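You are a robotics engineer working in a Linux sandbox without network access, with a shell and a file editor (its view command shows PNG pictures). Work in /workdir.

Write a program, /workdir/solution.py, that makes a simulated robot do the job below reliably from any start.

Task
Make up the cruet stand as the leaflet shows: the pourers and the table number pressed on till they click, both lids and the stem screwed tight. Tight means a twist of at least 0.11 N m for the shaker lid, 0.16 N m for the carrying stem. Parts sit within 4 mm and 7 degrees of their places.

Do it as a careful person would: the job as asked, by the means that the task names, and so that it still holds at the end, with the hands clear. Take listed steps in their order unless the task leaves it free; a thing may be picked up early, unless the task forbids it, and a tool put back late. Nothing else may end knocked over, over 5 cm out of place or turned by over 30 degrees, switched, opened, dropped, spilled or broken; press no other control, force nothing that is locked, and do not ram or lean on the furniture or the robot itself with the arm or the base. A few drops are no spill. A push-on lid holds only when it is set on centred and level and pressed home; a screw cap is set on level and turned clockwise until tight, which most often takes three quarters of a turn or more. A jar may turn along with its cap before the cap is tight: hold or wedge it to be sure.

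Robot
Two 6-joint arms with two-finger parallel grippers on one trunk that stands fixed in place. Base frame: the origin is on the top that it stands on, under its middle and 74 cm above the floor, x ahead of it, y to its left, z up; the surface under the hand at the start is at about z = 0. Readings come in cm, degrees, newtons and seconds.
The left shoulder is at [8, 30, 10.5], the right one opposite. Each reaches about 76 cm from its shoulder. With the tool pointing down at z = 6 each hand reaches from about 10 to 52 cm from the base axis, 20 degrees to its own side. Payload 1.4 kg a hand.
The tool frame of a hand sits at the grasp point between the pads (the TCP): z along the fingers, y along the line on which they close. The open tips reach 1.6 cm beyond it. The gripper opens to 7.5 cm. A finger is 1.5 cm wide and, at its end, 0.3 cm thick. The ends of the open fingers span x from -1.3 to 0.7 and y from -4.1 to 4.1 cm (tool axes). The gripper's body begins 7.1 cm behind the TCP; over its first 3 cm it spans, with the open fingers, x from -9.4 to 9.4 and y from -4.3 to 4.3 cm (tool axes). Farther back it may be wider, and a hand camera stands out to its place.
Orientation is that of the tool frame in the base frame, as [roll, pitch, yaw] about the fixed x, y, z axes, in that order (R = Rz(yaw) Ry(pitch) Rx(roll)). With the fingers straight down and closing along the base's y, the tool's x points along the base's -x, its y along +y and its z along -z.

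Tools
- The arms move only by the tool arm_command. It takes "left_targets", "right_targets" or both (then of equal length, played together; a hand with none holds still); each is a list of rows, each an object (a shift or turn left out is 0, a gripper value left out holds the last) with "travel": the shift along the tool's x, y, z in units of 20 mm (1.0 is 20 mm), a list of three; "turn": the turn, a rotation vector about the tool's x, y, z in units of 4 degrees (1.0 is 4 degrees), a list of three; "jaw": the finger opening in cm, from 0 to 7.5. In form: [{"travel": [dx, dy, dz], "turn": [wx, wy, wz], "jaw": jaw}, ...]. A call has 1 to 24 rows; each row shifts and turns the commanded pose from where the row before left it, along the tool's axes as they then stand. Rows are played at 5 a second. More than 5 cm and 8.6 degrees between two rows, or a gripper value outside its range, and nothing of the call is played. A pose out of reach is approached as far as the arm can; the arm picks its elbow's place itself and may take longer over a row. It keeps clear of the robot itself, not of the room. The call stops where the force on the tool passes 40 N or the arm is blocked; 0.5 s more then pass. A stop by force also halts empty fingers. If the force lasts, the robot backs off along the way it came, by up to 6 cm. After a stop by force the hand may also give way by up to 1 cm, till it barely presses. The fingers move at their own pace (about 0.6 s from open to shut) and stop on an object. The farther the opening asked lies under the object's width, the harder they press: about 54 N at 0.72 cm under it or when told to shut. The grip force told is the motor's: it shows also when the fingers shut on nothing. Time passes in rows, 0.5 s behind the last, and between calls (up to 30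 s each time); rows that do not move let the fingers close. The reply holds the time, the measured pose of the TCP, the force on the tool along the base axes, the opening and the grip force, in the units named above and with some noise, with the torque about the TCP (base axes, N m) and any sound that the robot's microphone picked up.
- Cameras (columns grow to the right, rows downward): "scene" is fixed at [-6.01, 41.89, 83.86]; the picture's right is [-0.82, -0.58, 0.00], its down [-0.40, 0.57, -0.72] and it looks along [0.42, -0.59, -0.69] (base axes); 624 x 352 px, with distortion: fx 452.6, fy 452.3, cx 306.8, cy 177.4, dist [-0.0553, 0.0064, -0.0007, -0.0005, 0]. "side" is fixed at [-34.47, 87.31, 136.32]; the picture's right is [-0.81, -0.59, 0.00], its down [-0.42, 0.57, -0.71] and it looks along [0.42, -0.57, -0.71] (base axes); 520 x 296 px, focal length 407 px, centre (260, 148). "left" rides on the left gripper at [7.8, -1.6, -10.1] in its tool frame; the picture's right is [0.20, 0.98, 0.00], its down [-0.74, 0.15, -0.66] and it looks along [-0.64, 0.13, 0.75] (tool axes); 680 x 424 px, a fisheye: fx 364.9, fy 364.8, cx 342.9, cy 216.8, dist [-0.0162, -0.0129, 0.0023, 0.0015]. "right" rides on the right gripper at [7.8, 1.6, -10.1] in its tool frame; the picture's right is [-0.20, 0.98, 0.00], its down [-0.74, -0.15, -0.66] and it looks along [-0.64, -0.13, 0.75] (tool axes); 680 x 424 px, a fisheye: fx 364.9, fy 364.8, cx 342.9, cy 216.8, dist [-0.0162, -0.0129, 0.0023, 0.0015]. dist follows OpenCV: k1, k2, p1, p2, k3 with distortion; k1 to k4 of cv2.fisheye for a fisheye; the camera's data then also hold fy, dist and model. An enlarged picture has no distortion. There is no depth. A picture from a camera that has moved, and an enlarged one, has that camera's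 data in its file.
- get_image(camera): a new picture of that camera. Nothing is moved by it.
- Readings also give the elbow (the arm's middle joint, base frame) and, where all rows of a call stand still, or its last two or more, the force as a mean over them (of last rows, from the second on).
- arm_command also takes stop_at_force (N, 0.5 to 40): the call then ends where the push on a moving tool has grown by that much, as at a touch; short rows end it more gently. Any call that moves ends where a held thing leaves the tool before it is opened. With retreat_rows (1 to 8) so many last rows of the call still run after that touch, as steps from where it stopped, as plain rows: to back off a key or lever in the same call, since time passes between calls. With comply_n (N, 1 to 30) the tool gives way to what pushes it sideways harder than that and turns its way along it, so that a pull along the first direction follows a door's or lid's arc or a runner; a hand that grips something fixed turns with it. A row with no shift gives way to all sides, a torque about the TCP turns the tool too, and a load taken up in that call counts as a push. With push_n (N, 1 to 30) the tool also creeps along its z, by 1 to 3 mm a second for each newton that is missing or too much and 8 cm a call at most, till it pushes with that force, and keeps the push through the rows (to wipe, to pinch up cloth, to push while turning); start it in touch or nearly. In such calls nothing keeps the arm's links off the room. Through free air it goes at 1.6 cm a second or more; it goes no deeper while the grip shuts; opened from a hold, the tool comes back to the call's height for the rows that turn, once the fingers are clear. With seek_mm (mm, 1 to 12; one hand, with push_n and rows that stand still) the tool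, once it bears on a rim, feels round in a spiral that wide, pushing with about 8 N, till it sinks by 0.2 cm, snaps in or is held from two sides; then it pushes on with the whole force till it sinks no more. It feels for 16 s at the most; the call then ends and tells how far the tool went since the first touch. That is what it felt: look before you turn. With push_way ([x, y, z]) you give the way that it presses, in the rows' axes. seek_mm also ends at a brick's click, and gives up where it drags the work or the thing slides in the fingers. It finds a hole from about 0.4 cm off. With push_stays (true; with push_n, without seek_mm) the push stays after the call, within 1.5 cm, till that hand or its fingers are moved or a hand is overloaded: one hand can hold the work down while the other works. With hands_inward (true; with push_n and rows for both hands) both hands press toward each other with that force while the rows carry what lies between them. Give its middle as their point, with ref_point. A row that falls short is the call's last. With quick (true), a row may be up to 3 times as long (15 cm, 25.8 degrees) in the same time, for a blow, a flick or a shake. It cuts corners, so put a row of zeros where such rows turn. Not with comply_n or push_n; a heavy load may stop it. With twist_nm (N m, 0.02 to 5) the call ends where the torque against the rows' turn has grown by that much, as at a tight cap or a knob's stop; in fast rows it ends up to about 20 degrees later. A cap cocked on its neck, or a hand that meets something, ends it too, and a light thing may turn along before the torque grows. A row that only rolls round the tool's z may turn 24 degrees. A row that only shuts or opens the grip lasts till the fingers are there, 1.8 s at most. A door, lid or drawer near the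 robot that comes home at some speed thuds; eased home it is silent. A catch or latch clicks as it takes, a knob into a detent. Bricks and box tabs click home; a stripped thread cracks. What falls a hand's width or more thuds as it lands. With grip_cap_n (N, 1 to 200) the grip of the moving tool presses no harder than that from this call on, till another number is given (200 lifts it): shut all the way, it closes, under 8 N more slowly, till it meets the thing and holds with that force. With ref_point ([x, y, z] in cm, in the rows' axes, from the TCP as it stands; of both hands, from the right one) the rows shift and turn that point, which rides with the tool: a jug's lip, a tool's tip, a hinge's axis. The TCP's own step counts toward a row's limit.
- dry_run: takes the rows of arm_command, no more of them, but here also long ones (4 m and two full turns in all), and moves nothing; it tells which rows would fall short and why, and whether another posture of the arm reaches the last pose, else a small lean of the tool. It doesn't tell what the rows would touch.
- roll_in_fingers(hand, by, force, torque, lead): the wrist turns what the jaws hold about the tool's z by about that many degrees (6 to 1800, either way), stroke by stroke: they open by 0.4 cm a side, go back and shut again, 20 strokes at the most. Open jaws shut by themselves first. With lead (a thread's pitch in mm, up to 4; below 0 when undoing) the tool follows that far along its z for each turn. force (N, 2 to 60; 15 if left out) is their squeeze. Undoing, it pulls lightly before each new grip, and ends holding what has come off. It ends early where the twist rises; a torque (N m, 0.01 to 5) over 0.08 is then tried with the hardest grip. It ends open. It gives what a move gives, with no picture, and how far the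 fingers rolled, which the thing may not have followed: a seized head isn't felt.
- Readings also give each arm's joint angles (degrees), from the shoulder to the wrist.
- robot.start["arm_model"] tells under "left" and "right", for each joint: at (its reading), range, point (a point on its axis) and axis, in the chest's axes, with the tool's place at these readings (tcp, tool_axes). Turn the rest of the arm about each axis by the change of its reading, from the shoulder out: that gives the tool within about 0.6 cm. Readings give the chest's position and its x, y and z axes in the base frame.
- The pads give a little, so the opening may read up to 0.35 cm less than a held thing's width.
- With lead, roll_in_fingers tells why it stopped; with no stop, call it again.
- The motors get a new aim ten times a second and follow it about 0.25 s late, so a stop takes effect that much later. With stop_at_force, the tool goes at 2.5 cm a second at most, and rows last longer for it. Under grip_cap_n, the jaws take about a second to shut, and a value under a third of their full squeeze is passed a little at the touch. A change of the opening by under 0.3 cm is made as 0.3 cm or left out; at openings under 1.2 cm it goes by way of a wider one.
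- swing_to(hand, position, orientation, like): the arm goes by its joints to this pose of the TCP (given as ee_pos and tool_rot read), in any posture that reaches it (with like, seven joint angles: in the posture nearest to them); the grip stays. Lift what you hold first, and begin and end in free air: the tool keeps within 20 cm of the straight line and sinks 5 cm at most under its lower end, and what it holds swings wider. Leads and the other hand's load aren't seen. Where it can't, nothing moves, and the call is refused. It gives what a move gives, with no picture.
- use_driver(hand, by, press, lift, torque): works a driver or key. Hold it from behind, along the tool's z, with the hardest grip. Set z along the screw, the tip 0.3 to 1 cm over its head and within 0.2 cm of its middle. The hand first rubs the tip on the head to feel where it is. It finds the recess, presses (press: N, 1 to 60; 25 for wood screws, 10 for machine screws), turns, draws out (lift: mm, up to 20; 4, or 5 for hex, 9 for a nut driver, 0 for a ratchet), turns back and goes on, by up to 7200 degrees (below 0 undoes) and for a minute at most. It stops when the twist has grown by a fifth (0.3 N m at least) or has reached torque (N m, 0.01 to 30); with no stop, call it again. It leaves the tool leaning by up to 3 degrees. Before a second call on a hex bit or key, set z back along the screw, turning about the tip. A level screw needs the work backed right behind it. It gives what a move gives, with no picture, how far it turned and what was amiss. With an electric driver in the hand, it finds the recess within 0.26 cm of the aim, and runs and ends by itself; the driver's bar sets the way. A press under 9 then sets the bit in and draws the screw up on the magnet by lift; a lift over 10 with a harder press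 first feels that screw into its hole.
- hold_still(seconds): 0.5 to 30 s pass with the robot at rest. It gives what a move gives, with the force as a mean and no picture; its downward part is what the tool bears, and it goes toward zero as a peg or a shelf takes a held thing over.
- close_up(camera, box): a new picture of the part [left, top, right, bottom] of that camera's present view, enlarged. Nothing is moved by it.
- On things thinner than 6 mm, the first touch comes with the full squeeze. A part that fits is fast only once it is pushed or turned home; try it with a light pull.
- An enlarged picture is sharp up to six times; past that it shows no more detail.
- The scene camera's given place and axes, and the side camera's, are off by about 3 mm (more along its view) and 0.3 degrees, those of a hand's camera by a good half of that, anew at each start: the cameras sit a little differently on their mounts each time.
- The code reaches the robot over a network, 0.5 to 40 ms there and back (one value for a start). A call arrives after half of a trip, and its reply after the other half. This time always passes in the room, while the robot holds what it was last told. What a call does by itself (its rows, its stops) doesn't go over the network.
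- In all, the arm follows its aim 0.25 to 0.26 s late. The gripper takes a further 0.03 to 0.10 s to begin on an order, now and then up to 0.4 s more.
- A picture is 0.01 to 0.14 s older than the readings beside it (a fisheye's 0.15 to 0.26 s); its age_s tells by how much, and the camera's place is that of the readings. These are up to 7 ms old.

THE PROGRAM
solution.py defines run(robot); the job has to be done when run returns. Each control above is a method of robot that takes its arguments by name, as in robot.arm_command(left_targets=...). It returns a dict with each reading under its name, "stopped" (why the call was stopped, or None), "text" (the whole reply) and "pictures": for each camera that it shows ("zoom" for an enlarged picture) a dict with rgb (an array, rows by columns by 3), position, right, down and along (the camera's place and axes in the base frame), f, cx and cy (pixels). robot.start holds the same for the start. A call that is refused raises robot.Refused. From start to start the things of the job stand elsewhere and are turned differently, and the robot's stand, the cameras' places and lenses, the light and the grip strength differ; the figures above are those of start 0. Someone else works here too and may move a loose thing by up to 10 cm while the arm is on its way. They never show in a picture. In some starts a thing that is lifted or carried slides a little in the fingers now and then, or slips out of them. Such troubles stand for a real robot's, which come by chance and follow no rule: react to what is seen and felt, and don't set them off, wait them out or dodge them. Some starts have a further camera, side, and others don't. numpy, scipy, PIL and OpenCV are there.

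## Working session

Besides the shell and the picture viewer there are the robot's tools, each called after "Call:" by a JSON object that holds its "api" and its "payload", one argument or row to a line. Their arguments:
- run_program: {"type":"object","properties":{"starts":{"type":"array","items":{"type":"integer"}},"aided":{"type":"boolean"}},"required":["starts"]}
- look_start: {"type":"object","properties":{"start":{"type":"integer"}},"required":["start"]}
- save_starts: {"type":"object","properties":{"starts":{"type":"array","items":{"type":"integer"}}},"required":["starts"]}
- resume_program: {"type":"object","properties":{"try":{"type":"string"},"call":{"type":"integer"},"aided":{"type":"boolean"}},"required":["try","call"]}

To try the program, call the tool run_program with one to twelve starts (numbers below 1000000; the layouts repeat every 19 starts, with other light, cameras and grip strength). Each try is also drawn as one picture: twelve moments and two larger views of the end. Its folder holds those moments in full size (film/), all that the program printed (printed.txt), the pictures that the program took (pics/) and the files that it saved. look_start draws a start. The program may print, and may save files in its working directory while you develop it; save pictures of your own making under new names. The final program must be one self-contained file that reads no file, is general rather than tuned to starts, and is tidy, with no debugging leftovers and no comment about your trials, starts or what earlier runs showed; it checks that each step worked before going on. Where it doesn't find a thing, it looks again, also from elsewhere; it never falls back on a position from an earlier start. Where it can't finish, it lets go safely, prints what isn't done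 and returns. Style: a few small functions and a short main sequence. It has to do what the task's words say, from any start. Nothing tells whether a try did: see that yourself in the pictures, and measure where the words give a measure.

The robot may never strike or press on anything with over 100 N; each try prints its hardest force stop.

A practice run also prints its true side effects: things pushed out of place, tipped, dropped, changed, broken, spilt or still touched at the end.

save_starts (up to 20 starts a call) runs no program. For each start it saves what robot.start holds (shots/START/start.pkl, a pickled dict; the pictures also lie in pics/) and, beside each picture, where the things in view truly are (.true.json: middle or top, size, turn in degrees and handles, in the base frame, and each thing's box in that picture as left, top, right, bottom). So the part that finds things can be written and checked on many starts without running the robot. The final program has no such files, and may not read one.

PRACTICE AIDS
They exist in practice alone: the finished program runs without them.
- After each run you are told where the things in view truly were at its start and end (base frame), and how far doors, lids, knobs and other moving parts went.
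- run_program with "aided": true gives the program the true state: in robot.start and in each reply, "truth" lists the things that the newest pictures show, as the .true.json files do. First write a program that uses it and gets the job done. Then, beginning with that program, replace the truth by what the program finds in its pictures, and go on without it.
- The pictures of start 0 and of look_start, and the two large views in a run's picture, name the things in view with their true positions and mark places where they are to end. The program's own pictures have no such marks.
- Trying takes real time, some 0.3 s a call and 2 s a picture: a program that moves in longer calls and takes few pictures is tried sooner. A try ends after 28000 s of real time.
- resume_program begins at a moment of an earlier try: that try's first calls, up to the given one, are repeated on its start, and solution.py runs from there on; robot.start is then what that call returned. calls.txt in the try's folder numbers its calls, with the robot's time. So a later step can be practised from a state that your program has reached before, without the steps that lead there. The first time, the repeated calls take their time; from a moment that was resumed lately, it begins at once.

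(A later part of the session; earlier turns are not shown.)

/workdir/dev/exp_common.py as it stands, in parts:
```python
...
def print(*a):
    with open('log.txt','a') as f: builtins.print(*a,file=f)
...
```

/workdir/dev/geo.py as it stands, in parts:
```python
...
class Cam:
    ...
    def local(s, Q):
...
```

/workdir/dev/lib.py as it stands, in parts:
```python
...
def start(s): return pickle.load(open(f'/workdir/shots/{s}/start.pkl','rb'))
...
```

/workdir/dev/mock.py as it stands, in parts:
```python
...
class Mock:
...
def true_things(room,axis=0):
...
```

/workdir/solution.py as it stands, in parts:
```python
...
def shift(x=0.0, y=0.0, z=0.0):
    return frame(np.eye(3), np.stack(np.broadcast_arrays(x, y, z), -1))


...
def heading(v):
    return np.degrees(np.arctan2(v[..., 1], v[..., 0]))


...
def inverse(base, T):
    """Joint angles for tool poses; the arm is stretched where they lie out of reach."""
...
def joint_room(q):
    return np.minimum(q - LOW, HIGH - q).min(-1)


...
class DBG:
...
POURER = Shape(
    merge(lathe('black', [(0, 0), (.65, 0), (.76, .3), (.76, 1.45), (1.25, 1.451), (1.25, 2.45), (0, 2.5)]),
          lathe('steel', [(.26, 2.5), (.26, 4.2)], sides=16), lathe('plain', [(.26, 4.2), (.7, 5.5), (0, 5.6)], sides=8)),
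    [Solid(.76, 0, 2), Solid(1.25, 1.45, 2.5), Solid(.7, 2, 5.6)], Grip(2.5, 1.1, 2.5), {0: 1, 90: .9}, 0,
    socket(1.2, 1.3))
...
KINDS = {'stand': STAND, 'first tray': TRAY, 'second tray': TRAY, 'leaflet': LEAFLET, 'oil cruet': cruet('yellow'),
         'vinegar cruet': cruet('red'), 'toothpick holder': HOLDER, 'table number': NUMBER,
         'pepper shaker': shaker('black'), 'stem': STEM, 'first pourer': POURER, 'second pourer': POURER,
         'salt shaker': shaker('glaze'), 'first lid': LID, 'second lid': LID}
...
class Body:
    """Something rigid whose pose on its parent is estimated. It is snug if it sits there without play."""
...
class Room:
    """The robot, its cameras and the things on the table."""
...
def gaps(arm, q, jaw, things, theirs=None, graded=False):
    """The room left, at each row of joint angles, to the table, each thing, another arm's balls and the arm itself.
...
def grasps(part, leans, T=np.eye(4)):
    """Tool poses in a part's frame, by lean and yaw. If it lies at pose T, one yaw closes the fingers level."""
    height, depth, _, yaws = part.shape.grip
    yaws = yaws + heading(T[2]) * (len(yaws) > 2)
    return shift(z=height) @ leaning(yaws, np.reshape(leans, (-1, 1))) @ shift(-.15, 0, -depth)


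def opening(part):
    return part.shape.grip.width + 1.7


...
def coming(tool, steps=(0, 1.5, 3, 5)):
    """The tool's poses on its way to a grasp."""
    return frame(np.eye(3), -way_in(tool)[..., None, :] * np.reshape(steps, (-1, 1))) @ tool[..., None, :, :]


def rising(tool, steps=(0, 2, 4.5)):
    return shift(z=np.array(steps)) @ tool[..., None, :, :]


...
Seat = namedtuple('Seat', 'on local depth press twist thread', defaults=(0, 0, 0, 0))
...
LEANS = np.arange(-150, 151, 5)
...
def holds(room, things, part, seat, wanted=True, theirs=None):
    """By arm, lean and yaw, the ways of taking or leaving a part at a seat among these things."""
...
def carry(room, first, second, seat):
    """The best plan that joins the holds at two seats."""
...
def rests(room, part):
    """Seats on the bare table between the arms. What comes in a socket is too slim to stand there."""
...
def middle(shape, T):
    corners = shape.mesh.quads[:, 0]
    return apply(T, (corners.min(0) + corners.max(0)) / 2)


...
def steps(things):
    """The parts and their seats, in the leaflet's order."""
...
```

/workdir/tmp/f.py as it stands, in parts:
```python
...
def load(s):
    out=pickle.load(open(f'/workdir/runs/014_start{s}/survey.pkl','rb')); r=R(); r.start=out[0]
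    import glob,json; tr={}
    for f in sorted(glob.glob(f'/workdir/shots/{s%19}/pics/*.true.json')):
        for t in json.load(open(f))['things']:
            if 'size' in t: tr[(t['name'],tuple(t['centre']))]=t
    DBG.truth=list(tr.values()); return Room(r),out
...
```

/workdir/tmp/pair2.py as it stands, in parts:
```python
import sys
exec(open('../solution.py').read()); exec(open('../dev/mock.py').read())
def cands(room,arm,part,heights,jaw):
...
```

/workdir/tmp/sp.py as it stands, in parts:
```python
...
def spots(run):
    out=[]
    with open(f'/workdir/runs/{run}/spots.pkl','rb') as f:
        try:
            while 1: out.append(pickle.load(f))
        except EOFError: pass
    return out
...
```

View /workdir/tmp/a.png

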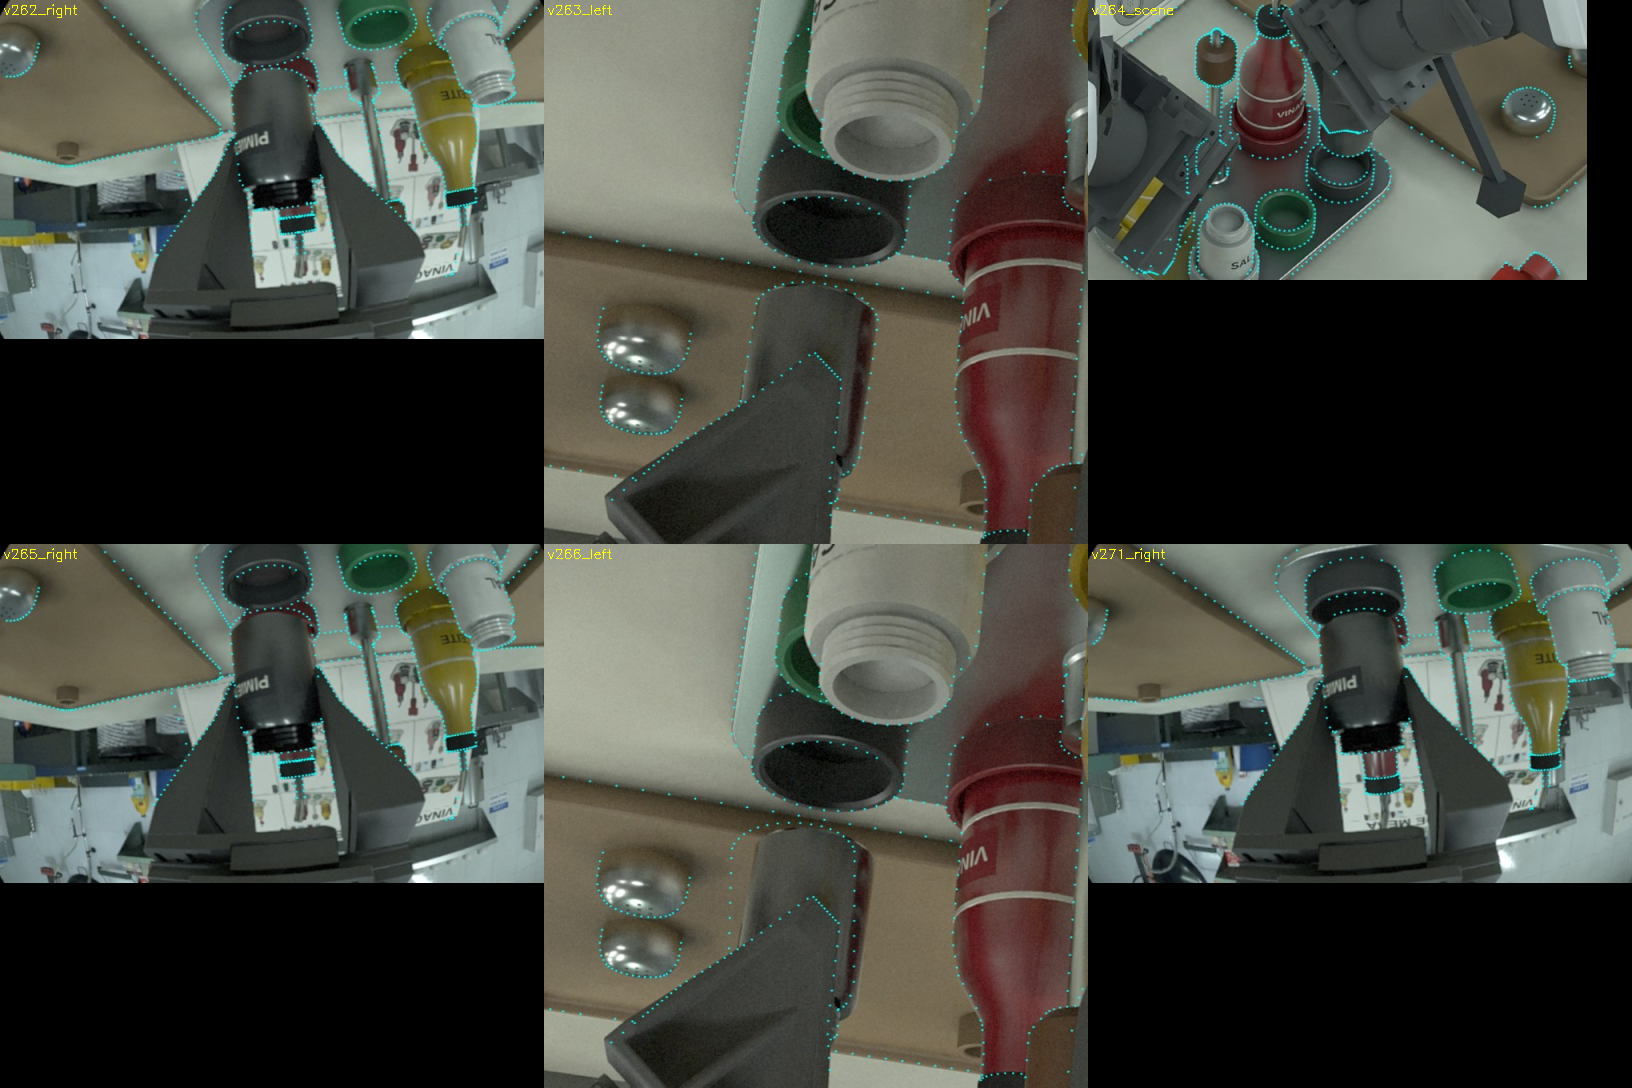

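```bash
cd /workdir; f(){ awk -v a=$2 -v b=$3 -F'[[|]' '$2>=a && $2<=b' runs/019_start$1/log.txt | grep -v -E ' look ' | cut -c1-330; }; f 71 55 88; grep -E "^ *(69|70|71) " runs/019_start71/calls.txt | cut -c1-300; echo; grep -E 'located table|confirm table' runs/019_start67/log.txt | sed -n '1,5p;20,22p' | cut -c1-150
```

```text
[55|122]   confirm table number 0.67 [ 0.58  0.17 -0.03] tilt 104/105
[55|122] PLAN table number 38.1 right -60 0  [-0.97  0.   -0.26] [ 22.29 -10.     1.55]
[59|133]   confirm table number 0.71 [ 0.58  0.16 -0.03] tilt 104/105
[63|138]   hover table number [ 0.58  0.15 -0.07] tilt 104/105 miss [ 0.25  0.4  -0.04 -0.02  0.08  0.08] sd [0.28 0.34 0.4  0.04 0.03 0.05]
[65|142]   gripped table number 4.29 59.8 [ 0.48  0.15 -0.07] tilt 104/104
[70|166]   call r {} pos [20.31, -11.54, 3.64] F [-0.7, -1.9, -1.5] M [-0.02, -0.01, -0.03] {'right hand out of reach, approached as far as the arm can': 'row 5 (row 5: the arm would meet the other arm; short by 0.9 cm and 3.0 degrees)'}
[70|166] TROUBLE the right arm was stopped: out of reach
[71|167]   call r {} pos [20.26, -11.52, 3.61] F [0.9, -0.3, -0.2] M [0.01, 0.04, 0.01] {'right hand out of reach, approached as far as the arm can': 'row 1 (row 1: the arm would meet the other arm; short by 0.3 cm and 1.0 degrees)'}
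[71|167] TROUBLE the right arm was stopped: out of reach
[72|168]   call r {} pos [20.27, -11.52, 3.61] F [0.5, -1.0, 0.4] M [0.01, 0.01, 0.0] {'right hand out of reach, approached as far as the arm can': 'row 1 (row 1: the arm would meet the other arm; short by 0.4 cm and 1.0 degrees)'}
[72|168] TROUBLE the right arm was stopped: out of reach
[73|169]   call r {} pos [20.27, -11.52, 3.62] F [-0.2, -0.7, 0.1] M [-0.02, -0.02, 0.02] {'right hand out of reach, approached as far as the arm can': 'row 1 (row 1: the arm would meet the other arm; short by 0.4 cm and 1.0 degrees)'}
[73|169] TROUBLE the right arm was stopped: out of reach
[74|170]   call r {} pos [20.27, -11.52, 3.62] F [0.4, -1.2, -0.6] M [0.02, 0.05, 0.03] {'right hand out of reach, approached as far as the arm can': 'row 1 (row 1: the arm would meet the other arm; short by 0.3 cm and 1.0 degrees)'}
[74|170] TROUBLE the right arm was stopped: out of reach
[75|171]   call r {} pos [20.27, -11.51, 3.62] F [-0.2, -1.3, -0.4] M [-0.02, -0.01, 0.01] {'right hand out of reach, approached as far as the arm can': 'row 1 (row 1: the arm would meet the other arm; short by 0.4 cm and 1.0 degrees)'}
[75|171] TROUBLE the right arm was stopped: out of reach
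[76|172]   call r {} pos [20.27, -11.51, 3.62] F [-0.3, -0.1, -0.2] M [-0.01, 0.02, 0.0] {'right hand out of reach, approached as far as the arm can': 'row 1 (row 1: the arm would meet the other arm; short by 0.4 cm and 1.0 degrees)'}
[76|172] TROUBLE the right arm was stopped: out of reach
[77|173]   call r {} pos [20.27, -11.5, 3.62] F [-0.2, -1.4, -0.3] M [-0.02, -0.01, 0.0] {'right hand out of reach, approached as far as the arm can': 'row 1 (row 1: the arm would meet the other arm; short by 0.3 cm and 1.0 degrees)'}
[77|173] TROUBLE the right arm was stopped: out of reach
[82|187]   down table number -0.24 [ 0.69  0.25 -0.13] tilt 104/104 [-0.6, 0.1, 3.7]
[88|192]   ## done [0.3, -0.3, -1.0] [0.03, -0.06, 0.04] z 5.69 6.09 [45.9, -25.3, 1.3] -105 105 | [ 0.49  0.09 -0.05] tilt 105/105
[88|192] PLAN stem 4.4 right 40 120 stand [0. 0. 1.] [3.   0.   1.45]
69 164.7 s arm_command
70 166.3 s arm_command
71 167.4 s arm_command

[16|46] located table number 0.41/0.00 [-0.47  0.13 -0.2 ] tilt 105/95 axis 30 117.0
[55|143] located table number 0.40/0.00 [-0.98 -0.16 -0.2 ] tilt 105/95 axis 30 117.0
[64|161] located table number 0.41/0.00 [-0.59 -0.36 -0.2 ] tilt 105/95 axis 15 117.0
[67|161]   confirm table number 0.58 [-0.67 -0.33 -0.26] tilt 104/95
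[70|161] located table number 0.37/0.00 [-0.03 -0.15 -0.2 ] tilt 105/95 axis 15 117.0
[145|301] located table number 0.38/0.00 [-0.07 -0.16 -0.2 ] tilt 105/95 axis 15 117.0
[154|329] located table number 0.42/0.00 [-0.4  -0.49 -0.2 ] tilt 105/95 axis 15 117.0
[157|329]   confirm table number 0.72 [-0.51 -0.41 -0.02] tilt 95/95
```

```bash
cd /workdir/tmp; export OMP_NUM_THREADS=1 OPENBLAS_NUM_THREADS=1; cat > n1.py <<'EOF'
import sys,pickle
exec(open('../solution.py').read()); exec(open('../dev/mock.py').read())
DBG.log=lambda *a:None
m=Mock(10); DBG.truth=m.start['truth']; room=Room(m); P=true_things(room)
part=P['table number']
def report(things,tag):
    T=part.T; ghost=copy(part); others=[t for t in things if t.name!=part.name]
    tools=T@grasps(part,LEANS,T); names=['table']+[t.name for t in others]+['ghost','self']
    print(tag,'axis',heading(T[:3,2]),T[:3,3])
    for arm in room.arms:
        for k in range(0,len(LEANS),2):
            for j in range(2):
                t=tools[k,j]
                if t[2,2]<.4:
                    q=inverse(arm.base,np.r_[coming(t),rising(t)]); sp=joint_room(q).min()
                    if sp>-12:
                        g=gaps(arm,q[:4],opening(part),others+[ghost],None,True).min(0)
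                        print(' ',arm.name,LEANS[k],j,'spare %.0f'%sp,q[0].round(),[(n,round(x,1)) for n,x in zip(names,g.tolist()) if x<.4])
report(room.things,'now')
fut={n:copy(t) for n,t in P.items()}
for p,seat in list(steps(fut))[:-1]: p.parent,p.local=seat.on,seat.local
report(list(fut.values()),'end')
EOF
python3 n1.py
```

```text
now axis 27.000000000000004 [ 41.68 -39.03   1.72]
  right -140 1 spare -12 [-33.  13.  49.   1.  38. 130.] [('table', -1.1), ('first tray', -1.5)]
  right -130 1 spare -11 [-29.  11.  42.  16.  29. 129.] []
  right -120 1 spare -12 [-26.  11.  35.  28.  20. 130.] []
  right 80 0 spare -9 [ -5.  51. -31.  83.  -8. -31.] [('salt shaker', -1.5)]
  right 90 0 spare 6 [ -7.  41. -17.  70.  -3. -34.] [('salt shaker', 0.0)]
  right 100 0 spare 19 [ -9.  32.  -4.  59.   3. -36.] []
  right 110 0 spare 31 [-12.  24.   7.  47.   9. -38.] []
  right 120 0 spare 41 [-15.  18.  17.  36.  17. -40.] []
  right 130 0 spare 52 [-19.  13.  27.  25.  24. -40.] []
  right 140 0 spare 49 [-23.   9.  36.  12.  33. -40.] [('first lid', 0.2)]
  right 150 0 spare 41 [-26.   8.  44.  -2.  41. -38.] [('table', -0.4), ('first tray', -0.7), ('first lid', -1.3)]
end axis 27.000000000000004 [ 41.68 -39.03   1.72]
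  right -140 1 spare -12 [-33.  13.  49.   1.  38. 130.] [('table', -1.1), ('first tray', -1.5)]
  right -130 1 spare -11 [-29.  11.  42.  16.  29. 129.] []
  right -120 1 spare -12 [-26.  11.  35.  28.  20. 130.] []
  right 80 0 spare -9 [ -5.  51. -31.  83.  -8. -31.] []
  right 90 0 spare 6 [ -7.  41. -17.  70.  -3. -34.] []
  right 100 0 spare 19 [ -9.  32.  -4.  59.   3. -36.] []
  right 110 0 spare 31 [-12.  24.   7.  47.   9. -38.] []
  right 120 0 spare 41 [-15.  18.  17.  36.  17. -40.] []
  right 130 0 spare 52 [-19.  13.  27.  25.  24. -40.] []
  right 140 0 spare 49 [-23.   9.  36.  12.  33. -40.] []
  right 150 0 spare 41 [-26.   8.  44.  -2.  41. -38.] [('table', -0.4), ('first tray', -0.7)]
```

```bash
cd /workdir/tmp; export OMP_NUM_THREADS=1 OPENBLAS_NUM_THREADS=1; cat > n2.py <<'EOF'
import sys,pickle
exec(open('../solution.py').read()); exec(open('../dev/mock.py').read())
DBG.log=lambda *a:None
out=[]
with open('../runs/019_start67/spots.pkl','rb') as f:
    try:
        while 1: out.append(pickle.load(f))
    except EOFError: pass
m=Mock(10); DBG.truth=m.start['truth']; room=Room(m); P=true_things(room); part=P['table number']
name,ids,area,things,truth=out[-1]
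room.things=[Body(room.table,T,np.zeros(6),KINDS.get(n) or POURER.socket,n) for n,T in things]+[part]
print([(t.name,t.T[:3,3].round(1)) for t in room.things if t.name in('socket','first tray','second tray','stand','stem','leaflet')])
D={t.name:t for t in room.things}; seat=list(steps(D))[-1][1]
part.local=shift(-.5,-.4,0)@part.local
now=holds(room,room.things,part,Seat(room.table,part.T)); end=holds(room,room.things,part,seat)
for h in now,end: print([[(l,round(c,1)) for l,c in zip(LEANS.tolist(),a.min(1).tolist()) if c<np.inf] for a in h.cost])
R=list(rests(room,part)); print(len(R),{tuple(middle(part.shape,r.local)[:2].round().tolist()) for r in R})
ok=[]
for r in R:
    th=holds(room,room.things,part,r,np.minimum(now.cost,end.cost).min(2)<np.inf); a,b=carry(room,now,th,r).cost,carry(room,th,end,seat).cost
    if a+b<np.inf: ok.append((round(a),round(b),middle(part.shape,r.local)[:2].round(),round(heading(r.local[:3,2]))))
print(ok)
EOF
time python3 n2.py
```

```text
[('stand', array([ 37.6, -23. ,  -0. ])), ('first tray', array([38.3,  4.5,  0.1])), ('second tray', array([ 35.4, -50.4,   0.2])), ('leaflet', array([ 55.2, -20.7,   0.2])), ('stem', array([ 40.6, -23.1,   1.5])), ('socket', array([ 44.4, -56.4,   0.4])), ('socket', array([37.4,  9.6,  0.3]))]
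[[], [(90, 5.1), (95, 4.0), (100, 3.7), (105, 3.7), (110, 3.8), (115, 3.8), (120, 3.9), (125, 3.9), (130, 3.9), (135, 3.9), (140, 4.1), (145, 16.8)]]
[[(85, 4.8), (90, 5.8), (95, 8.2), (100, 13.3), (105, 78.1)], [(20, 3.2), (25, 2.1), (30, 1.9), (35, 2.1), (40, 2.4), (45, 2.9), (50, 3.3), (55, 3.8), (60, 4.3), (65, 4.8), (70, 5.3), (75, 5.8), (80, 6.5), (85, 7.6), (90, 9.4)]]
180 {(36.0, 30.0), (28.0, 26.0), (20.0, -18.0), (32.0, 30.0), (20.0, 26.0), (24.0, -26.0), (24.0, -14.0), (44.0, 30.0), (20.0, -30.0), (40.0, 30.0)}
[(41, 46, array([ 20., -30.]), 0), (8, 16, array([ 20., -30.]), 60), (8, 12, array([ 20., -30.]), 90), (9, 11, array([ 20., -30.]), 120), (12, 14, array([ 20., -30.]), -120), (10, 13, array([ 20., -30.]), -90), (9, 14, array([ 20., -30.]), -60), (10, 23, array([ 20., -30.]), -30), (9, 24, array([ 20., -18.]), 0), (10, 37, array([ 20., -18.]), 30), (9, 14, array([ 20., -18.]), 60), (8, 14, array([ 20., -18.]), 90), (8, 12, array([ 20., -18.]), 120), (8, 11, array([ 20., -18.]), 150), (13, 13, array([ 20., -18.]), 180), (14, 12, array([ 20., -18.]), -90), (11, 15, array([ 20., -18.]), -60), (10, 23, array([ 20., -18.]), -30), (26, 12, array([20., 26.]), 30), (11, 12, array([20., 26.]), 60), (10, 13, array([20., 26.]), 90), (24, 14, array([20., 26.]), 120), (8, 13, array([ 24., -26.]), 90), (8, 11, array([ 24., -26.]), 120), (12, 13, array([ 24., -26.]), 150), (15, 15, array([ 24., -26.]), -120), (11, 14, array([ 24., -26.]), -90), (10, 80, array([ 24., -14.]), 30), (8, 15, array([ 24., -14.]), 60), (8, 14, array([ 24., -14.]), 90), (8, 14, array([ 24., -14.]), 120), (9, 13, array([ 24., -14.]), 150), (17, 15, array([ 24., -14.]), -90), (17, 128, array([ 24., -14.]), -60), (12, 12, array([28., 26.]), 60), (24, 12, array([28., 26.]), 90)]
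real	0m2.601s
user	0m2.540s
sys	0m0.052s
```

```bash
cd /workdir; wc -l src/*.py; cat build.sh; cat dev/ed.py; cat src/m1_geo.py src/dbg.py src/m2_shapes.py
```

```text
   71 src/dbg.py
  147 src/m1_geo.py
  148 src/m2_shapes.py
  165 src/m3_see.py
  318 src/m4_world.py
  230 src/m5_plan.py
  188 src/m6_find.py
  232 src/m7_hands.py
   95 src/m8_task.py
   51 src/x1.py
   53 src/x_resume.py
 1698 total
#!/bin/bash
# usage: build.sh extra.py...   (dev build)
cd /workdir/src; cat m1_geo.py dbg.py m[2-9]_*.py "$@" > ../solution.py
def sub(f,*pairs):
    s=open('/workdir/src/'+f).read()
    for a,b in zip(pairs[::2],pairs[1::2]):
        assert s.count(a)==1,(f,a,s.count(a)); s=s.replace(a,b)
    open('/workdir/src/'+f,'w').write(s)
def func(f,name,new):
    """replace a top-level function"""
    import re
    s=open('/workdir/src/'+f).read()
    m=re.search(r'^def %s\(.*?(?=^\S|\Z)'%name,s,re.S|re.M); m=re.search(r'^def %s\(.*?\n(?=\n\n\S|\n*\Z)'%name,s,re.S|re.M); assert m,name
    open('/workdir/src/'+f,'w').write(s[:m.start()]+new.strip('\n')+'\n'+s[m.end():] if new else s[:m.start()]+s[m.end():].lstrip('\n'))
"""Make up a cruet stand with two arms.

One Kalman filter holds the poses of all things and cameras and the errors of both arms. It is fed by fitting the
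outlines of the parts' models to pictures. Grasps and paths are planned against the same models.
Lengths are in cm, angles in degrees, poses are 4 x 4 matrices, and every part's frame sits at its foot, z up.
"""
import itertools
import re
from collections import namedtuple
from contextlib import suppress
from copy import copy
from functools import partial

import cv2
import numpy as np
from scipy.ndimage import maximum_filter
from scipy.sparse.csgraph import dijkstra
from scipy.spatial.distance import cdist
from scipy.spatial.transform import Rotation


class Trouble(Exception):
    """A step did not work."""


class Missing(Trouble):
    """A thing is not where it was thought to be."""

    def __init__(self, thing):
        super().__init__(f'the {thing.name} is not where it was')
        thing.misses = 9


# ---------------------------------------------------------------- geometry

inv = np.linalg.inv
length = partial(np.linalg.norm, axis=-1)
X, Y, Z = np.eye(3)


def unit(v):
    return v / (length(v)[..., None] + 1e-12)


def frame(axes, at=(0, 0, 0)):
    T = np.zeros(np.broadcast_shapes(np.shape(axes)[:-2], np.shape(at)[:-1]) + (4, 4))
    T[..., :3, :3], T[..., :3, 3], T[..., 3, 3] = axes, at, 1
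    return T


def pose(turn=(0, 0, 0), at=(0, 0, 0)):
    axes = Rotation.from_rotvec(np.reshape(turn, (-1, 3)), degrees=True).as_matrix()
    return frame(axes.reshape(np.shape(turn) + (3,)), at)


def shift(x=0.0, y=0.0, z=0.0):
    return frame(np.eye(3), np.stack(np.broadcast_arrays(x, y, z), -1))


def spin(axis, angle):
    return pose(np.multiply.outer(angle, axis))


def nudge(T, step):
    return T @ pose(step[..., :3], step[..., 3:])


def change(A, B):
    """The turn and shift, in A's axes, that take A to B."""
    D = inv(A) @ B
    turn = Rotation.from_matrix(D[..., :3, :3].reshape(-1, 3, 3)).as_rotvec(degrees=True)
    return np.concatenate([turn.reshape(D.shape[:-2] + (3,)), D[..., :3, 3]], -1)


def spaced(poses):
    """The poses after the first, with more put in where two lie farther apart than a row may go."""
    steps = change(poses[:-1], poses[1:])
    counts = np.maximum(length(steps[:, :3]) / 8, length(steps[:, 3:]) / 4.5).astype(int) + 1
    return np.concatenate([nudge(T, np.arange(1, n + 1)[:, None] / n * step) for T, step, n in zip(poses, steps, counts)])


def apply(T, points):
    return np.asarray(points) @ T[:3, :3].T + T[:3, 3]


def adjoint(T):
    """Maps a small turn and shift in T's own axes to the frame that T is given in."""
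    R = T[:3, :3]
    return np.block([[R, np.zeros((3, 3))], [np.radians(np.cross(T[:3, 3], R.T).T), R]])


def tilt(T):
    return np.degrees(np.arccos(np.clip(T[..., 2, 2], -1, 1)))


def lying(T):
    return 45 < tilt(T) < 135


def heading(v):
    return np.degrees(np.arctan2(v[..., 1], v[..., 0]))


def leaning(yaw, lean):
    """A tool whose fingers point down, leant towards the compass direction yaw."""
    return spin(Z, yaw) @ spin(Y, 180 - np.asarray(lean))


# ---------------------------------------------------------------- kinematics

LINKS = np.array([[0, 0, 0], [2, 0, 0], [0, 0, 26.4], [24.5, 0, 6], [7.4, 0, 0], [0, 0, 0]])
AXES = np.array([Z, Y, Y, Y, Z, X])
FLANGE = pose(90 * Y, (16.63, 0, -4.4))
LOW = np.array([-115, -88, -62, -88, -88, -118])
HIGH = np.array([115, 118, 85, 88, 88, 118])


def forward(base, q):
    """Frames of the six links and of the tool."""
    frames = [shift(*base)]
    for i in range(6):
        frames.append(frames[-1] @ pose(q[..., i, None] * AXES[i], LINKS[i]))
    return frames[1:] + [frames[-1] @ FLANGE]


def inverse(base, T):
    """Joint angles for tool poses; the arm is stretched where they lie out of reach."""
    T = T @ inv(FLANGE)
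    wrist, d = T[..., :3, 3] - base, T[..., :3, 0]
    out = unit(wrist * [1, 1, 0])
    across = np.cross(Z, out)
    pitch = np.arctan2(-d[..., 2], np.sum(d * out, -1))
    r = length(wrist[..., :2]) - LINKS[1, 0] - LINKS[4, 0] * np.cos(pitch)
    z = wrist[..., 2] + LINKS[4, 0] * np.sin(pitch)
    a, b, c = length(LINKS[2]), length(LINKS[3]), np.hypot(r, z)
    upper = np.arctan2(z, r) + np.arccos(np.clip((a * a + c * c - b * b) / (2 * a * c), -1, 1))
    fore = np.arctan2(z - a * np.sin(upper), r - a * np.cos(upper)) - np.arctan2(LINKS[3, 2], LINKS[3, 0])
    top = np.sin(pitch)[..., None] * out + np.cos(pitch)[..., None] * Z
    roll = np.arctan2(np.sum(T[..., :3, 1] * top, -1), np.sum(T[..., :3, 2] * top, -1))
    return np.degrees(np.stack([np.arctan2(out[..., 1], out[..., 0]), np.pi / 2 - upper, upper - fore - np.pi / 2,
                                pitch + fore, np.arcsin(np.clip(np.sum(d * across, -1), -1, 1)), roll], -1))


def joint_room(q):
    return np.minimum(q - LOW, HIGH - q).min(-1)


import builtins, pickle, time
np.set_printoptions(precision=2, suppress=True, linewidth=200)
class DBG:
    truth = []; n = 0; keep = True; dump = False; last = {}; t = 0; calls = 0; pics = []
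    NAMES = {'stand': 'cruet stand base', 'oil': 'small oil cruet', 'vinegar': 'small vinegar cruet', 'salt': 'glazed salt shaker', 'pepper': 'glazed pepper shaker',
             'holder': 'toothpick holder', 'pourer': 'cruet pourer', 'lid': 'shaker lid', 'stem': 'carrying stem', 'number': 'table number', 'tray': 'cruet tray'}
    @staticmethod
    def log(*a):
        with open('log.txt', 'a') as f: builtins.print(f'[{DBG.calls}|{DBG.t:.0f}]', *a, file=f)
    @staticmethod
    def true(body):
        key = next((k for k in DBG.NAMES if k in body.name.split(' ')), None)
        c = [t for t in DBG.truth if key and t['name'] == DBG.NAMES[key] and 'size' in t]
        if not c: return None
        return min(c, key=lambda t: length(apply(body.T, [0, 0, t['size'][2] / 2]) - t['centre']))
    @staticmethod
    def err(body):
        t = DBG.true(body)
        return '' if t is None else '%s tilt %.0f/%s' % (np.round(apply(body.T, [0, 0, t['size'][2] / 2]) - t['centre'], 2), tilt(body.T), t['tilt'])
    @staticmethod
    def looked(room, camera, p, bodies, found, seen, u):
        DBG.n += 1
        DBG.log('look', DBG.n, camera.name, '|u|=%.1f' % length(u), ' '.join('%s:%.2f/%d' % (b.name.replace(' ', '_') or 'f', f, s) for b, f, s in zip(bodies, found, seen) if s > 3))
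        if DBG.keep:
            b, placed, others, balls = room.stage(camera, p)
            R = p.render(placed + others, balls)
            if DBG.dump: pickle.dump(({**p.__dict__, 'rgb': p.rgb.astype(np.uint8), 'tints': None}, [(x.name, T) for x, (_, T) in zip(b, placed)], [T for _, T in others], balls), open('d%03d.pkl' % DBG.n, 'wb'))
            im = (255 * (p.rgb[:, :, ::-1] / 255) ** .7).astype(np.uint8).copy()
            for m, T in placed:
                for x in p.outline(m, T, R)[1]: cv2.circle(im, tuple(np.rint(x * 16).astype(int).tolist()), 11, (255, 255, 0), -1, cv2.LINE_AA, 4)
            cv2.imwrite('v%03d_%s.jpg' % (DBG.n, camera.name), im, [1, 88])
    @staticmethod
    def located(thing, q, T):
        b = copy(thing); b.parent, b.local = None, T
        others = [a for a, B in DBG.best if length(middle(thing.shape, B) - middle(thing.shape, T)) > 3]
        t = DBG.true(b)
        DBG.log('located', thing.name, '%.2f/%.2f' % (q, max(others + [0])), DBG.err(b) or T[:3, 3], 'axis %.0f' % heading(T[:3, 2]) if tilt(T) > 45 else 'yaw %.0f' % heading(T[:3, 0]), t and t['yaw'])
    @staticmethod
    def show(tag, arm, *parts):
        DBG.log('  ##', tag, arm.reply[arm.name+'_force'], arm.reply[arm.name+'_moment'], 'z %.2f' % arm.given[2,3], arm.jaw, *['%s %d %d |' % (t['centre'], t['yaw'], t['tilt']) for p in parts if (t := DBG.true(p))], DBG.err(parts[0]))
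    @staticmethod
    def save(room, thing, views, area):
        for v in views:
            if not hasattr(v.picture, 'id'):
                v.picture.id = DBG.saved = getattr(DBG, 'saved', 0) + 1
                pickle.dump(({**v.picture.__dict__, 'rgb': v.picture.rgb.astype(np.uint8), 'tints': None}, v.back, [(0 if m is PALM else 1 if m is FINGERS[1].mesh else -1, T) for m, T in v.hands], v.balls), open('p%03d.pkl' % DBG.saved, 'wb'))
        with open('spots.pkl', 'ab') as f: pickle.dump((thing.name, [v.picture.id for v in views], area, [(t.name, t.T) for t in room.things], DBG.truth), f)
    @staticmethod
    def wrap(robot):
        class W:
            def __getattr__(s, k):
                f = getattr(robot, k)
                if not callable(f) or k == 'Refused': return f
                def g(**kw):
                    r = f(**kw); DBG.calls += 1
                    if r.get('truth'):
                        names = {t['name'] for t in r['truth']}
                        DBG.truth = r['truth'] + [t for t in DBG.truth if t['name'] not in names or (t['name'] in ('cruet tray', 'cruet pourer', 'shaker lid') and sum(u['name'] == t['name'] for u in r['truth']) < 2 and all(length(np.subtract(t['centre'], u['centre'])) > 2.5 for u in r['truth'] if u['name'] == t['name']))][:14]
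                    DBG.t = r.get('time', DBG.t)
                    if k not in ('get_image', 'close_up'):
                        extra = {a: v for a, v in r.items() if not a.startswith(('left_', 'right_', 'chest')) and a not in ('text', 'truth', 'pictures', 'time') and v is not None and 'joints allow' not in a and not a.startswith(('stops so', 'stopped in'))}
                        opts = {a: v for a, v in kw.items() if not a.endswith('targets') and a != 'push_way'}
                        if extra or set(opts) - {'grip_cap_n'}:
                            h = 'left' if 'left_targets' in kw else 'right'
                            DBG.log('  call', h[0], opts, 'pos', r.get(h + '_ee_pos'), 'F', r.get(h + '_force'), 'M', r.get(h + '_moment'), extra)
                    return r
                return g
        DBG.truth = robot.start.get('truth', [])
        return W()


# ---------------------------------------------------------------- models of the things

# How the logarithms of red, green and blue change when a thing of that colour is entered across its outline.
# Zeros stand for a change either way. Plain things only hide others.
COLOURS = dict(dict.fromkeys(['plain', 'steel', 'plate', 'glaze', 'paper', 'hand'], (0, 0, 0)),
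               yellow=(.5, .5, -1), red=(1, -1, 0), green=(-1, 1, 0), white=(.33, .33, .33), black=(-.33, -.33, -.33),
               wood=(.6, -1, -.3), tray=(0, -.3, -.7))
POLARITY = np.array(list(COLOURS.values()), np.float32)
BACKDROPS = np.isin([*COLOURS, 'table'], ['tray', 'paper', 'table'])

Mesh = namedtuple('Mesh', 'quads normals quad_colours edges edge_colours')
Solid = namedtuple('Solid', 'radius low high x y half_x half_y wall', defaults=(0, 0, 0, 0, None))
Grip = namedtuple('Grip', 'height depth width yaws', defaults=[np.arange(0, 360, 15)])
# A shape's tilts are those at which it may rest, with how likely each is; its turns are the span of distinct yaws.
Shape = namedtuple('Shape', 'mesh solids grip tilts turns socket', defaults=(None, {0: 1}, 360, None))
STANDING = {0: 1, 90: .7}


def loft(colour, rings, T=np.eye(4), step=0.5):
    """Faces and edges of the surface through anticlockwise rings, listed from the bottom over the outside to the top."""
    rings = apply(T, rings)
    V = np.concatenate([np.linspace(a, b, int(length(b - a).max() / step) + 1, endpoint=False)
                        for a, b in zip(rings, rings[1:])] + [rings[-1:]])
    W = np.roll(V, -1, 1)
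    quads = np.stack([V[:-1], W[:-1], W[1:], V[1:]], 2)
    n = unit(np.cross(quads[:, :, 2] - quads[:, :, 0], quads[:, :, 3] - quads[:, :, 1]))
    edges = np.concatenate([np.stack([V[1:-1], W[1:-1], n[:-1], n[1:]], 2).reshape(-1, 4, 3),
                            np.stack([V[:-1], V[1:], n, np.roll(n, 1, 1)], 2).reshape(-1, 4, 3)])
    edges = edges[(length(edges[:, 0] - edges[:, 1]) > 1e-3) & (np.sum(edges[:, 2] * edges[:, 3], 1) < .99999)]
    c = list(COLOURS).index(colour)
    return Mesh(quads.reshape(-1, 4, 3), n.reshape(-1, 3), np.full(n[..., 0].size, c), edges, np.full(len(edges), c))


def lathe(colour, profile, T=np.eye(4), sides=32):
    a = np.arange(sides) * 2 * np.pi / sides
    circle = np.c_[np.cos(a), np.sin(a), 0 * a] * 2 / (1 + np.cos(np.pi / sides))
    return loft(colour, [r * circle + z * Z for r, z in profile], T)


def ring(colour, inner, outer, low, high, at):
    return lathe(colour, [(inner, low), (outer, low), (outer, high), (inner, high), (inner, low)], shift(*at))


def slab(colour, half_x, half_y, profile, T=np.eye(4), step=0.5):
    """A rectangle swept with a profile of (corner radius, height); a radius of None closes the surface."""
    corners = np.array([[1, 1], [-1, 1], [-1, -1], [1, -1], [1, 1]]) * [half_x, half_y]
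    centres, angles = [], []
    for k, (a, b) in enumerate(zip(corners, corners[1:])):
        side = np.linspace(a, b, int(length(b - a) / step) + 1, endpoint=False)
        centres += [a] * 6 + list(side)
        angles += list(np.linspace(k, k + 1, 6, endpoint=False)) + [k + 1] * len(side)
    centres, angles = np.c_[centres, np.zeros(len(centres))], np.array(angles) * np.pi / 2
    outward = np.c_[np.cos(angles), np.sin(angles), 0 * angles]
    return loft(colour, [(0 * centres if r is None else centres + r * outward) + z * Z for r, z in profile], T, 2 * step)


def merge(*meshes):
    return Mesh(*map(np.concatenate, zip(*meshes)))


def cruet(colour):
    profile = [(0, 0), (2.21, 0), (2.4, .21), (2.4, 6.1), (2.14, 7.2), (1.6, 8), (1.28, 8.8), (1.15, 9.6), (1.15, 10.6),
               (.85, 10.6), (.85, 8), (0, 8)]
    solids = [Solid(2.4, 0, 7.3), Solid(1.7, 0, 8.7), Solid(1.15, 0, 10.6)]
    return Shape(lathe(colour, profile), solids, Grip(5.2, .3, 4.8), STANDING, 0)


def shaker(colour):
    profile = [(0, 0), (1.72, 0), (1.9, .21), (1.9, 4.6), (1.7, 5), (1.42, 5.01), (1.42, 6), (1.2, 6), (1.2, 5), (0, 5)]
    return Shape(lathe(colour, profile), [Solid(1.9, 0, 5), Solid(1.45, 0, 6)], Grip(3.4, .8, 3.8), STANDING, 0)


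def socket(radius, height):
    return Shape(ring('plain', radius - .35, radius, 0, height, (0, 0)), [Solid(radius, 0, height)])


def finger(side):
    """A finger whose pad lies in the plane y = 0."""
    sections = [(-6.3, .5, -9.4, .2, 2.6), (-5.1, .5, -9.4, .2, 2.6), (-3.4, .75, -5.5, .2, 1.6), (-2, .7, -3.75, .17, 1.1),
                (-1, .7, -2.65, .04, .7), (1.56, .67, -.52, 0, .27)]
    rings = []
    for z, front, back, inner, outer in sections:
        low, high = sorted([side * inner, side * outer])
        corners = np.array([[front, low, z], [front, high, z], [back, high, z], [back, low, z], [front, low, z]])
        rings.append(np.concatenate([np.linspace(a, b, n, endpoint=False)
                                     for a, b, n in zip(corners, corners[1:], (2, 10, 2, 10))]))
    return loft('hand', rings + [0 * rings[-1] + rings[-1].mean(0)])


RINGS = dict(yellow=(3, 6.2, 2.55), red=(3, -6.2, 2.55), white=(-3.8, 6.2, 2.05), black=(-3.8, -6.2, 2.05),
             green=(-4, 0, 1.75))
STUD = (3, 0)
STAND = Shape(
    merge(slab('plate', 4.1, 7.1, [(None, 0), (2, .3), (2.9, .3), (2.9, .9), (None, .9)]),
          lathe('steel', [(1.1, .9), (1.1, 1.3), (.3, 1.3), (.3, 2.6), (0, 2.6)], shift(*STUD), 20),
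          *[ring(colour, r, r + .35, .9, 2.5, (x, y)) for colour, (x, y, r) in RINGS.items()]),
    [Solid(2.9, 0, .9, 0, 0, 4.1, 7.1), Solid(.3, 0, 2.6, *STUD)]
    + [Solid(r + .17, 0, 2.5, x, y, wall=.17) for x, y, r in RINGS.values()])
HOLDER = Shape(
    merge(lathe('green', [(0, 0), (1.45, 0), (1.6, .2), (1.6, 4.4), (1.27, 4.4), (1.27, 3), (0, 3)]),
          lathe('plain', [(0, 3), (1.15, 3), (1.15, 6.5), (0, 6.5)], sides=12)),
    [Solid(1.6, 0, 4.4), Solid(1.2, 0, 6.6)], Grip(3.6, .8, 3.2), STANDING, 0)
LID = Shape(
    lathe('steel', [(0, 0), (1.9, 0), (1.9, 1), (1.76, 1.4), (1.53, 1.7), (.8, 1.87), (0, 1.9)]),
    [Solid(1.9, 0, 1.9)], Grip(.85, 1.2, 3.8), {0: 1, 180: .7}, 0)
STEM = Shape(
    merge(lathe('steel', [(0, 0), (1.15, 0), (1.15, 1.9), (.49, 2.45), (.49, 9.9)]),
          lathe('wood', [(0, 9.9), (1.05, 9.9), (1.4, 10.4), (1.4, 12.7), (1.05, 13.1), (0, 13.1)]),
          lathe('steel', [(.38, 13.1), (.38, 14.1), (.25, 14.3), (0, 14.3)], sides=20)),
    [Solid(1.15, 0, 2.2), Solid(.5, 0, 14.3), Solid(1.4, 9.9, 13.1)], Grip(11.5, .3, 2.8), STANDING, 0,
    socket(1.5, 1.8))
POURER = Shape(
    merge(lathe('black', [(0, 0), (.65, 0), (.76, .3), (.76, 1.45), (1.25, 1.451), (1.25, 2.45), (0, 2.5)]),
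          lathe('steel', [(.26, 2.5), (.26, 4.2)], sides=16), lathe('plain', [(.26, 4.2), (.7, 5.5), (0, 5.6)], sides=8)),
    [Solid(.76, 0, 2), Solid(1.25, 1.45, 2.5), Solid(.7, 2, 5.6)], Grip(2.5, 1.1, 2.5), {0: 1, 90: .9}, 0,
    socket(1.2, 1.3))
NUMBER = Shape(
    merge(lathe('red', [(0, 0), (1.2, 0), (1.2, 1.5), (.9, 1.64), (0, 1.64)]),
          slab('red', .16, 2.15, [(None, 1.64), (.05, 1.64), (.05, 5), (None, 5)])),
    [Solid(1.2, 0, 1.6), Solid(.05, 1.6, 5, 0, 0, .16, 2.15)], Grip(2.3, 1.15, 4.4, np.array([0, 180])), {0: 1, 105: 1})
TRAY = Shape(slab('tray', 14.3, 11.8, [(None, 0), (1.7, 0), (1.7, .95), (.5, .4), (None, .4)], step=1),
             [Solid(1.7, 0, .4, 0, 0, 14.3, 11.8), Solid(1.5, 0, .8, 0, 0, 14.3, 11.8, .2)], turns=180)
LEAFLET = Shape(slab('paper', .1, 21.1, [(None, 0), (.02, 0), (.02, 30.5), (None, 30.5)], step=1),
                [Solid(.1, 0, 30.5, 0, 0, .2, 21)], None, {29: 1}, 50)
KINDS = {'stand': STAND, 'first tray': TRAY, 'second tray': TRAY, 'leaflet': LEAFLET, 'oil cruet': cruet('yellow'),
         'vinegar cruet': cruet('red'), 'toothpick holder': HOLDER, 'table number': NUMBER,
         'pepper shaker': shaker('black'), 'stem': STEM, 'first pourer': POURER, 'second pourer': POURER,
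         'salt shaker': shaker('glaze'), 'first lid': LID, 'second lid': LID}
FINGERS = {side: Shape(finger(side), []) for side in (-1, 1)}
PALM = slab('plain', 1, 4.3, [(None, -8.8), (.1, -8.8), (.1, -5.8), (None, -5.8)], shift(.3))


def row_of_balls(start, end, radius):
    return np.c_[np.linspace(start, end, n := int(length(np.subtract(end, start)) / max(radius, .6)) + 2), [radius] * n]


# Balls (x, y, z, radius) that fill a finger, the rest of the hand, and the links that carry it.
FINGER_BALLS = np.concatenate([row_of_balls((.7 - r, r, z), (back + r, r, z), r) for z, back, r in [
    (1.43, -.6, .15), (.8, -1.3, .21), (0, -2, .27), (-1, -2.7, .36), (-2, -3.8, .55), (-3.4, -5.6, .8),
    (-5.4, -9.4, 1.3)]])
HAND_BALLS = np.concatenate(
    [row_of_balls((x, -3.2, -7.8), (x, 3.2, -7.8), 1.4) for x in (-.7, -3.2, -5.6, -8.1)]
    + [row_of_balls((-4.4, 0, -11), (-4.4, 0, -17), 3.1), row_of_balls((-8.2, -2, -9.8), (-8.2, 2, -9.8), 1.4),
       row_of_balls((-1, 0, -11.5), (7, 0, -11.5), 1.5)])
LINK_BALLS = {0: row_of_balls((0, 0, -7), (0, 0, 0), 5), 1: row_of_balls((0, 0, 0), (0, 0, 26.4), 4.5),
              2: row_of_balls((3, 0, 5), (24.5, 0, 6), 4), 3: row_of_balls((7.4, 0, 0), (7.4, 0, 7), 3.5)}
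```

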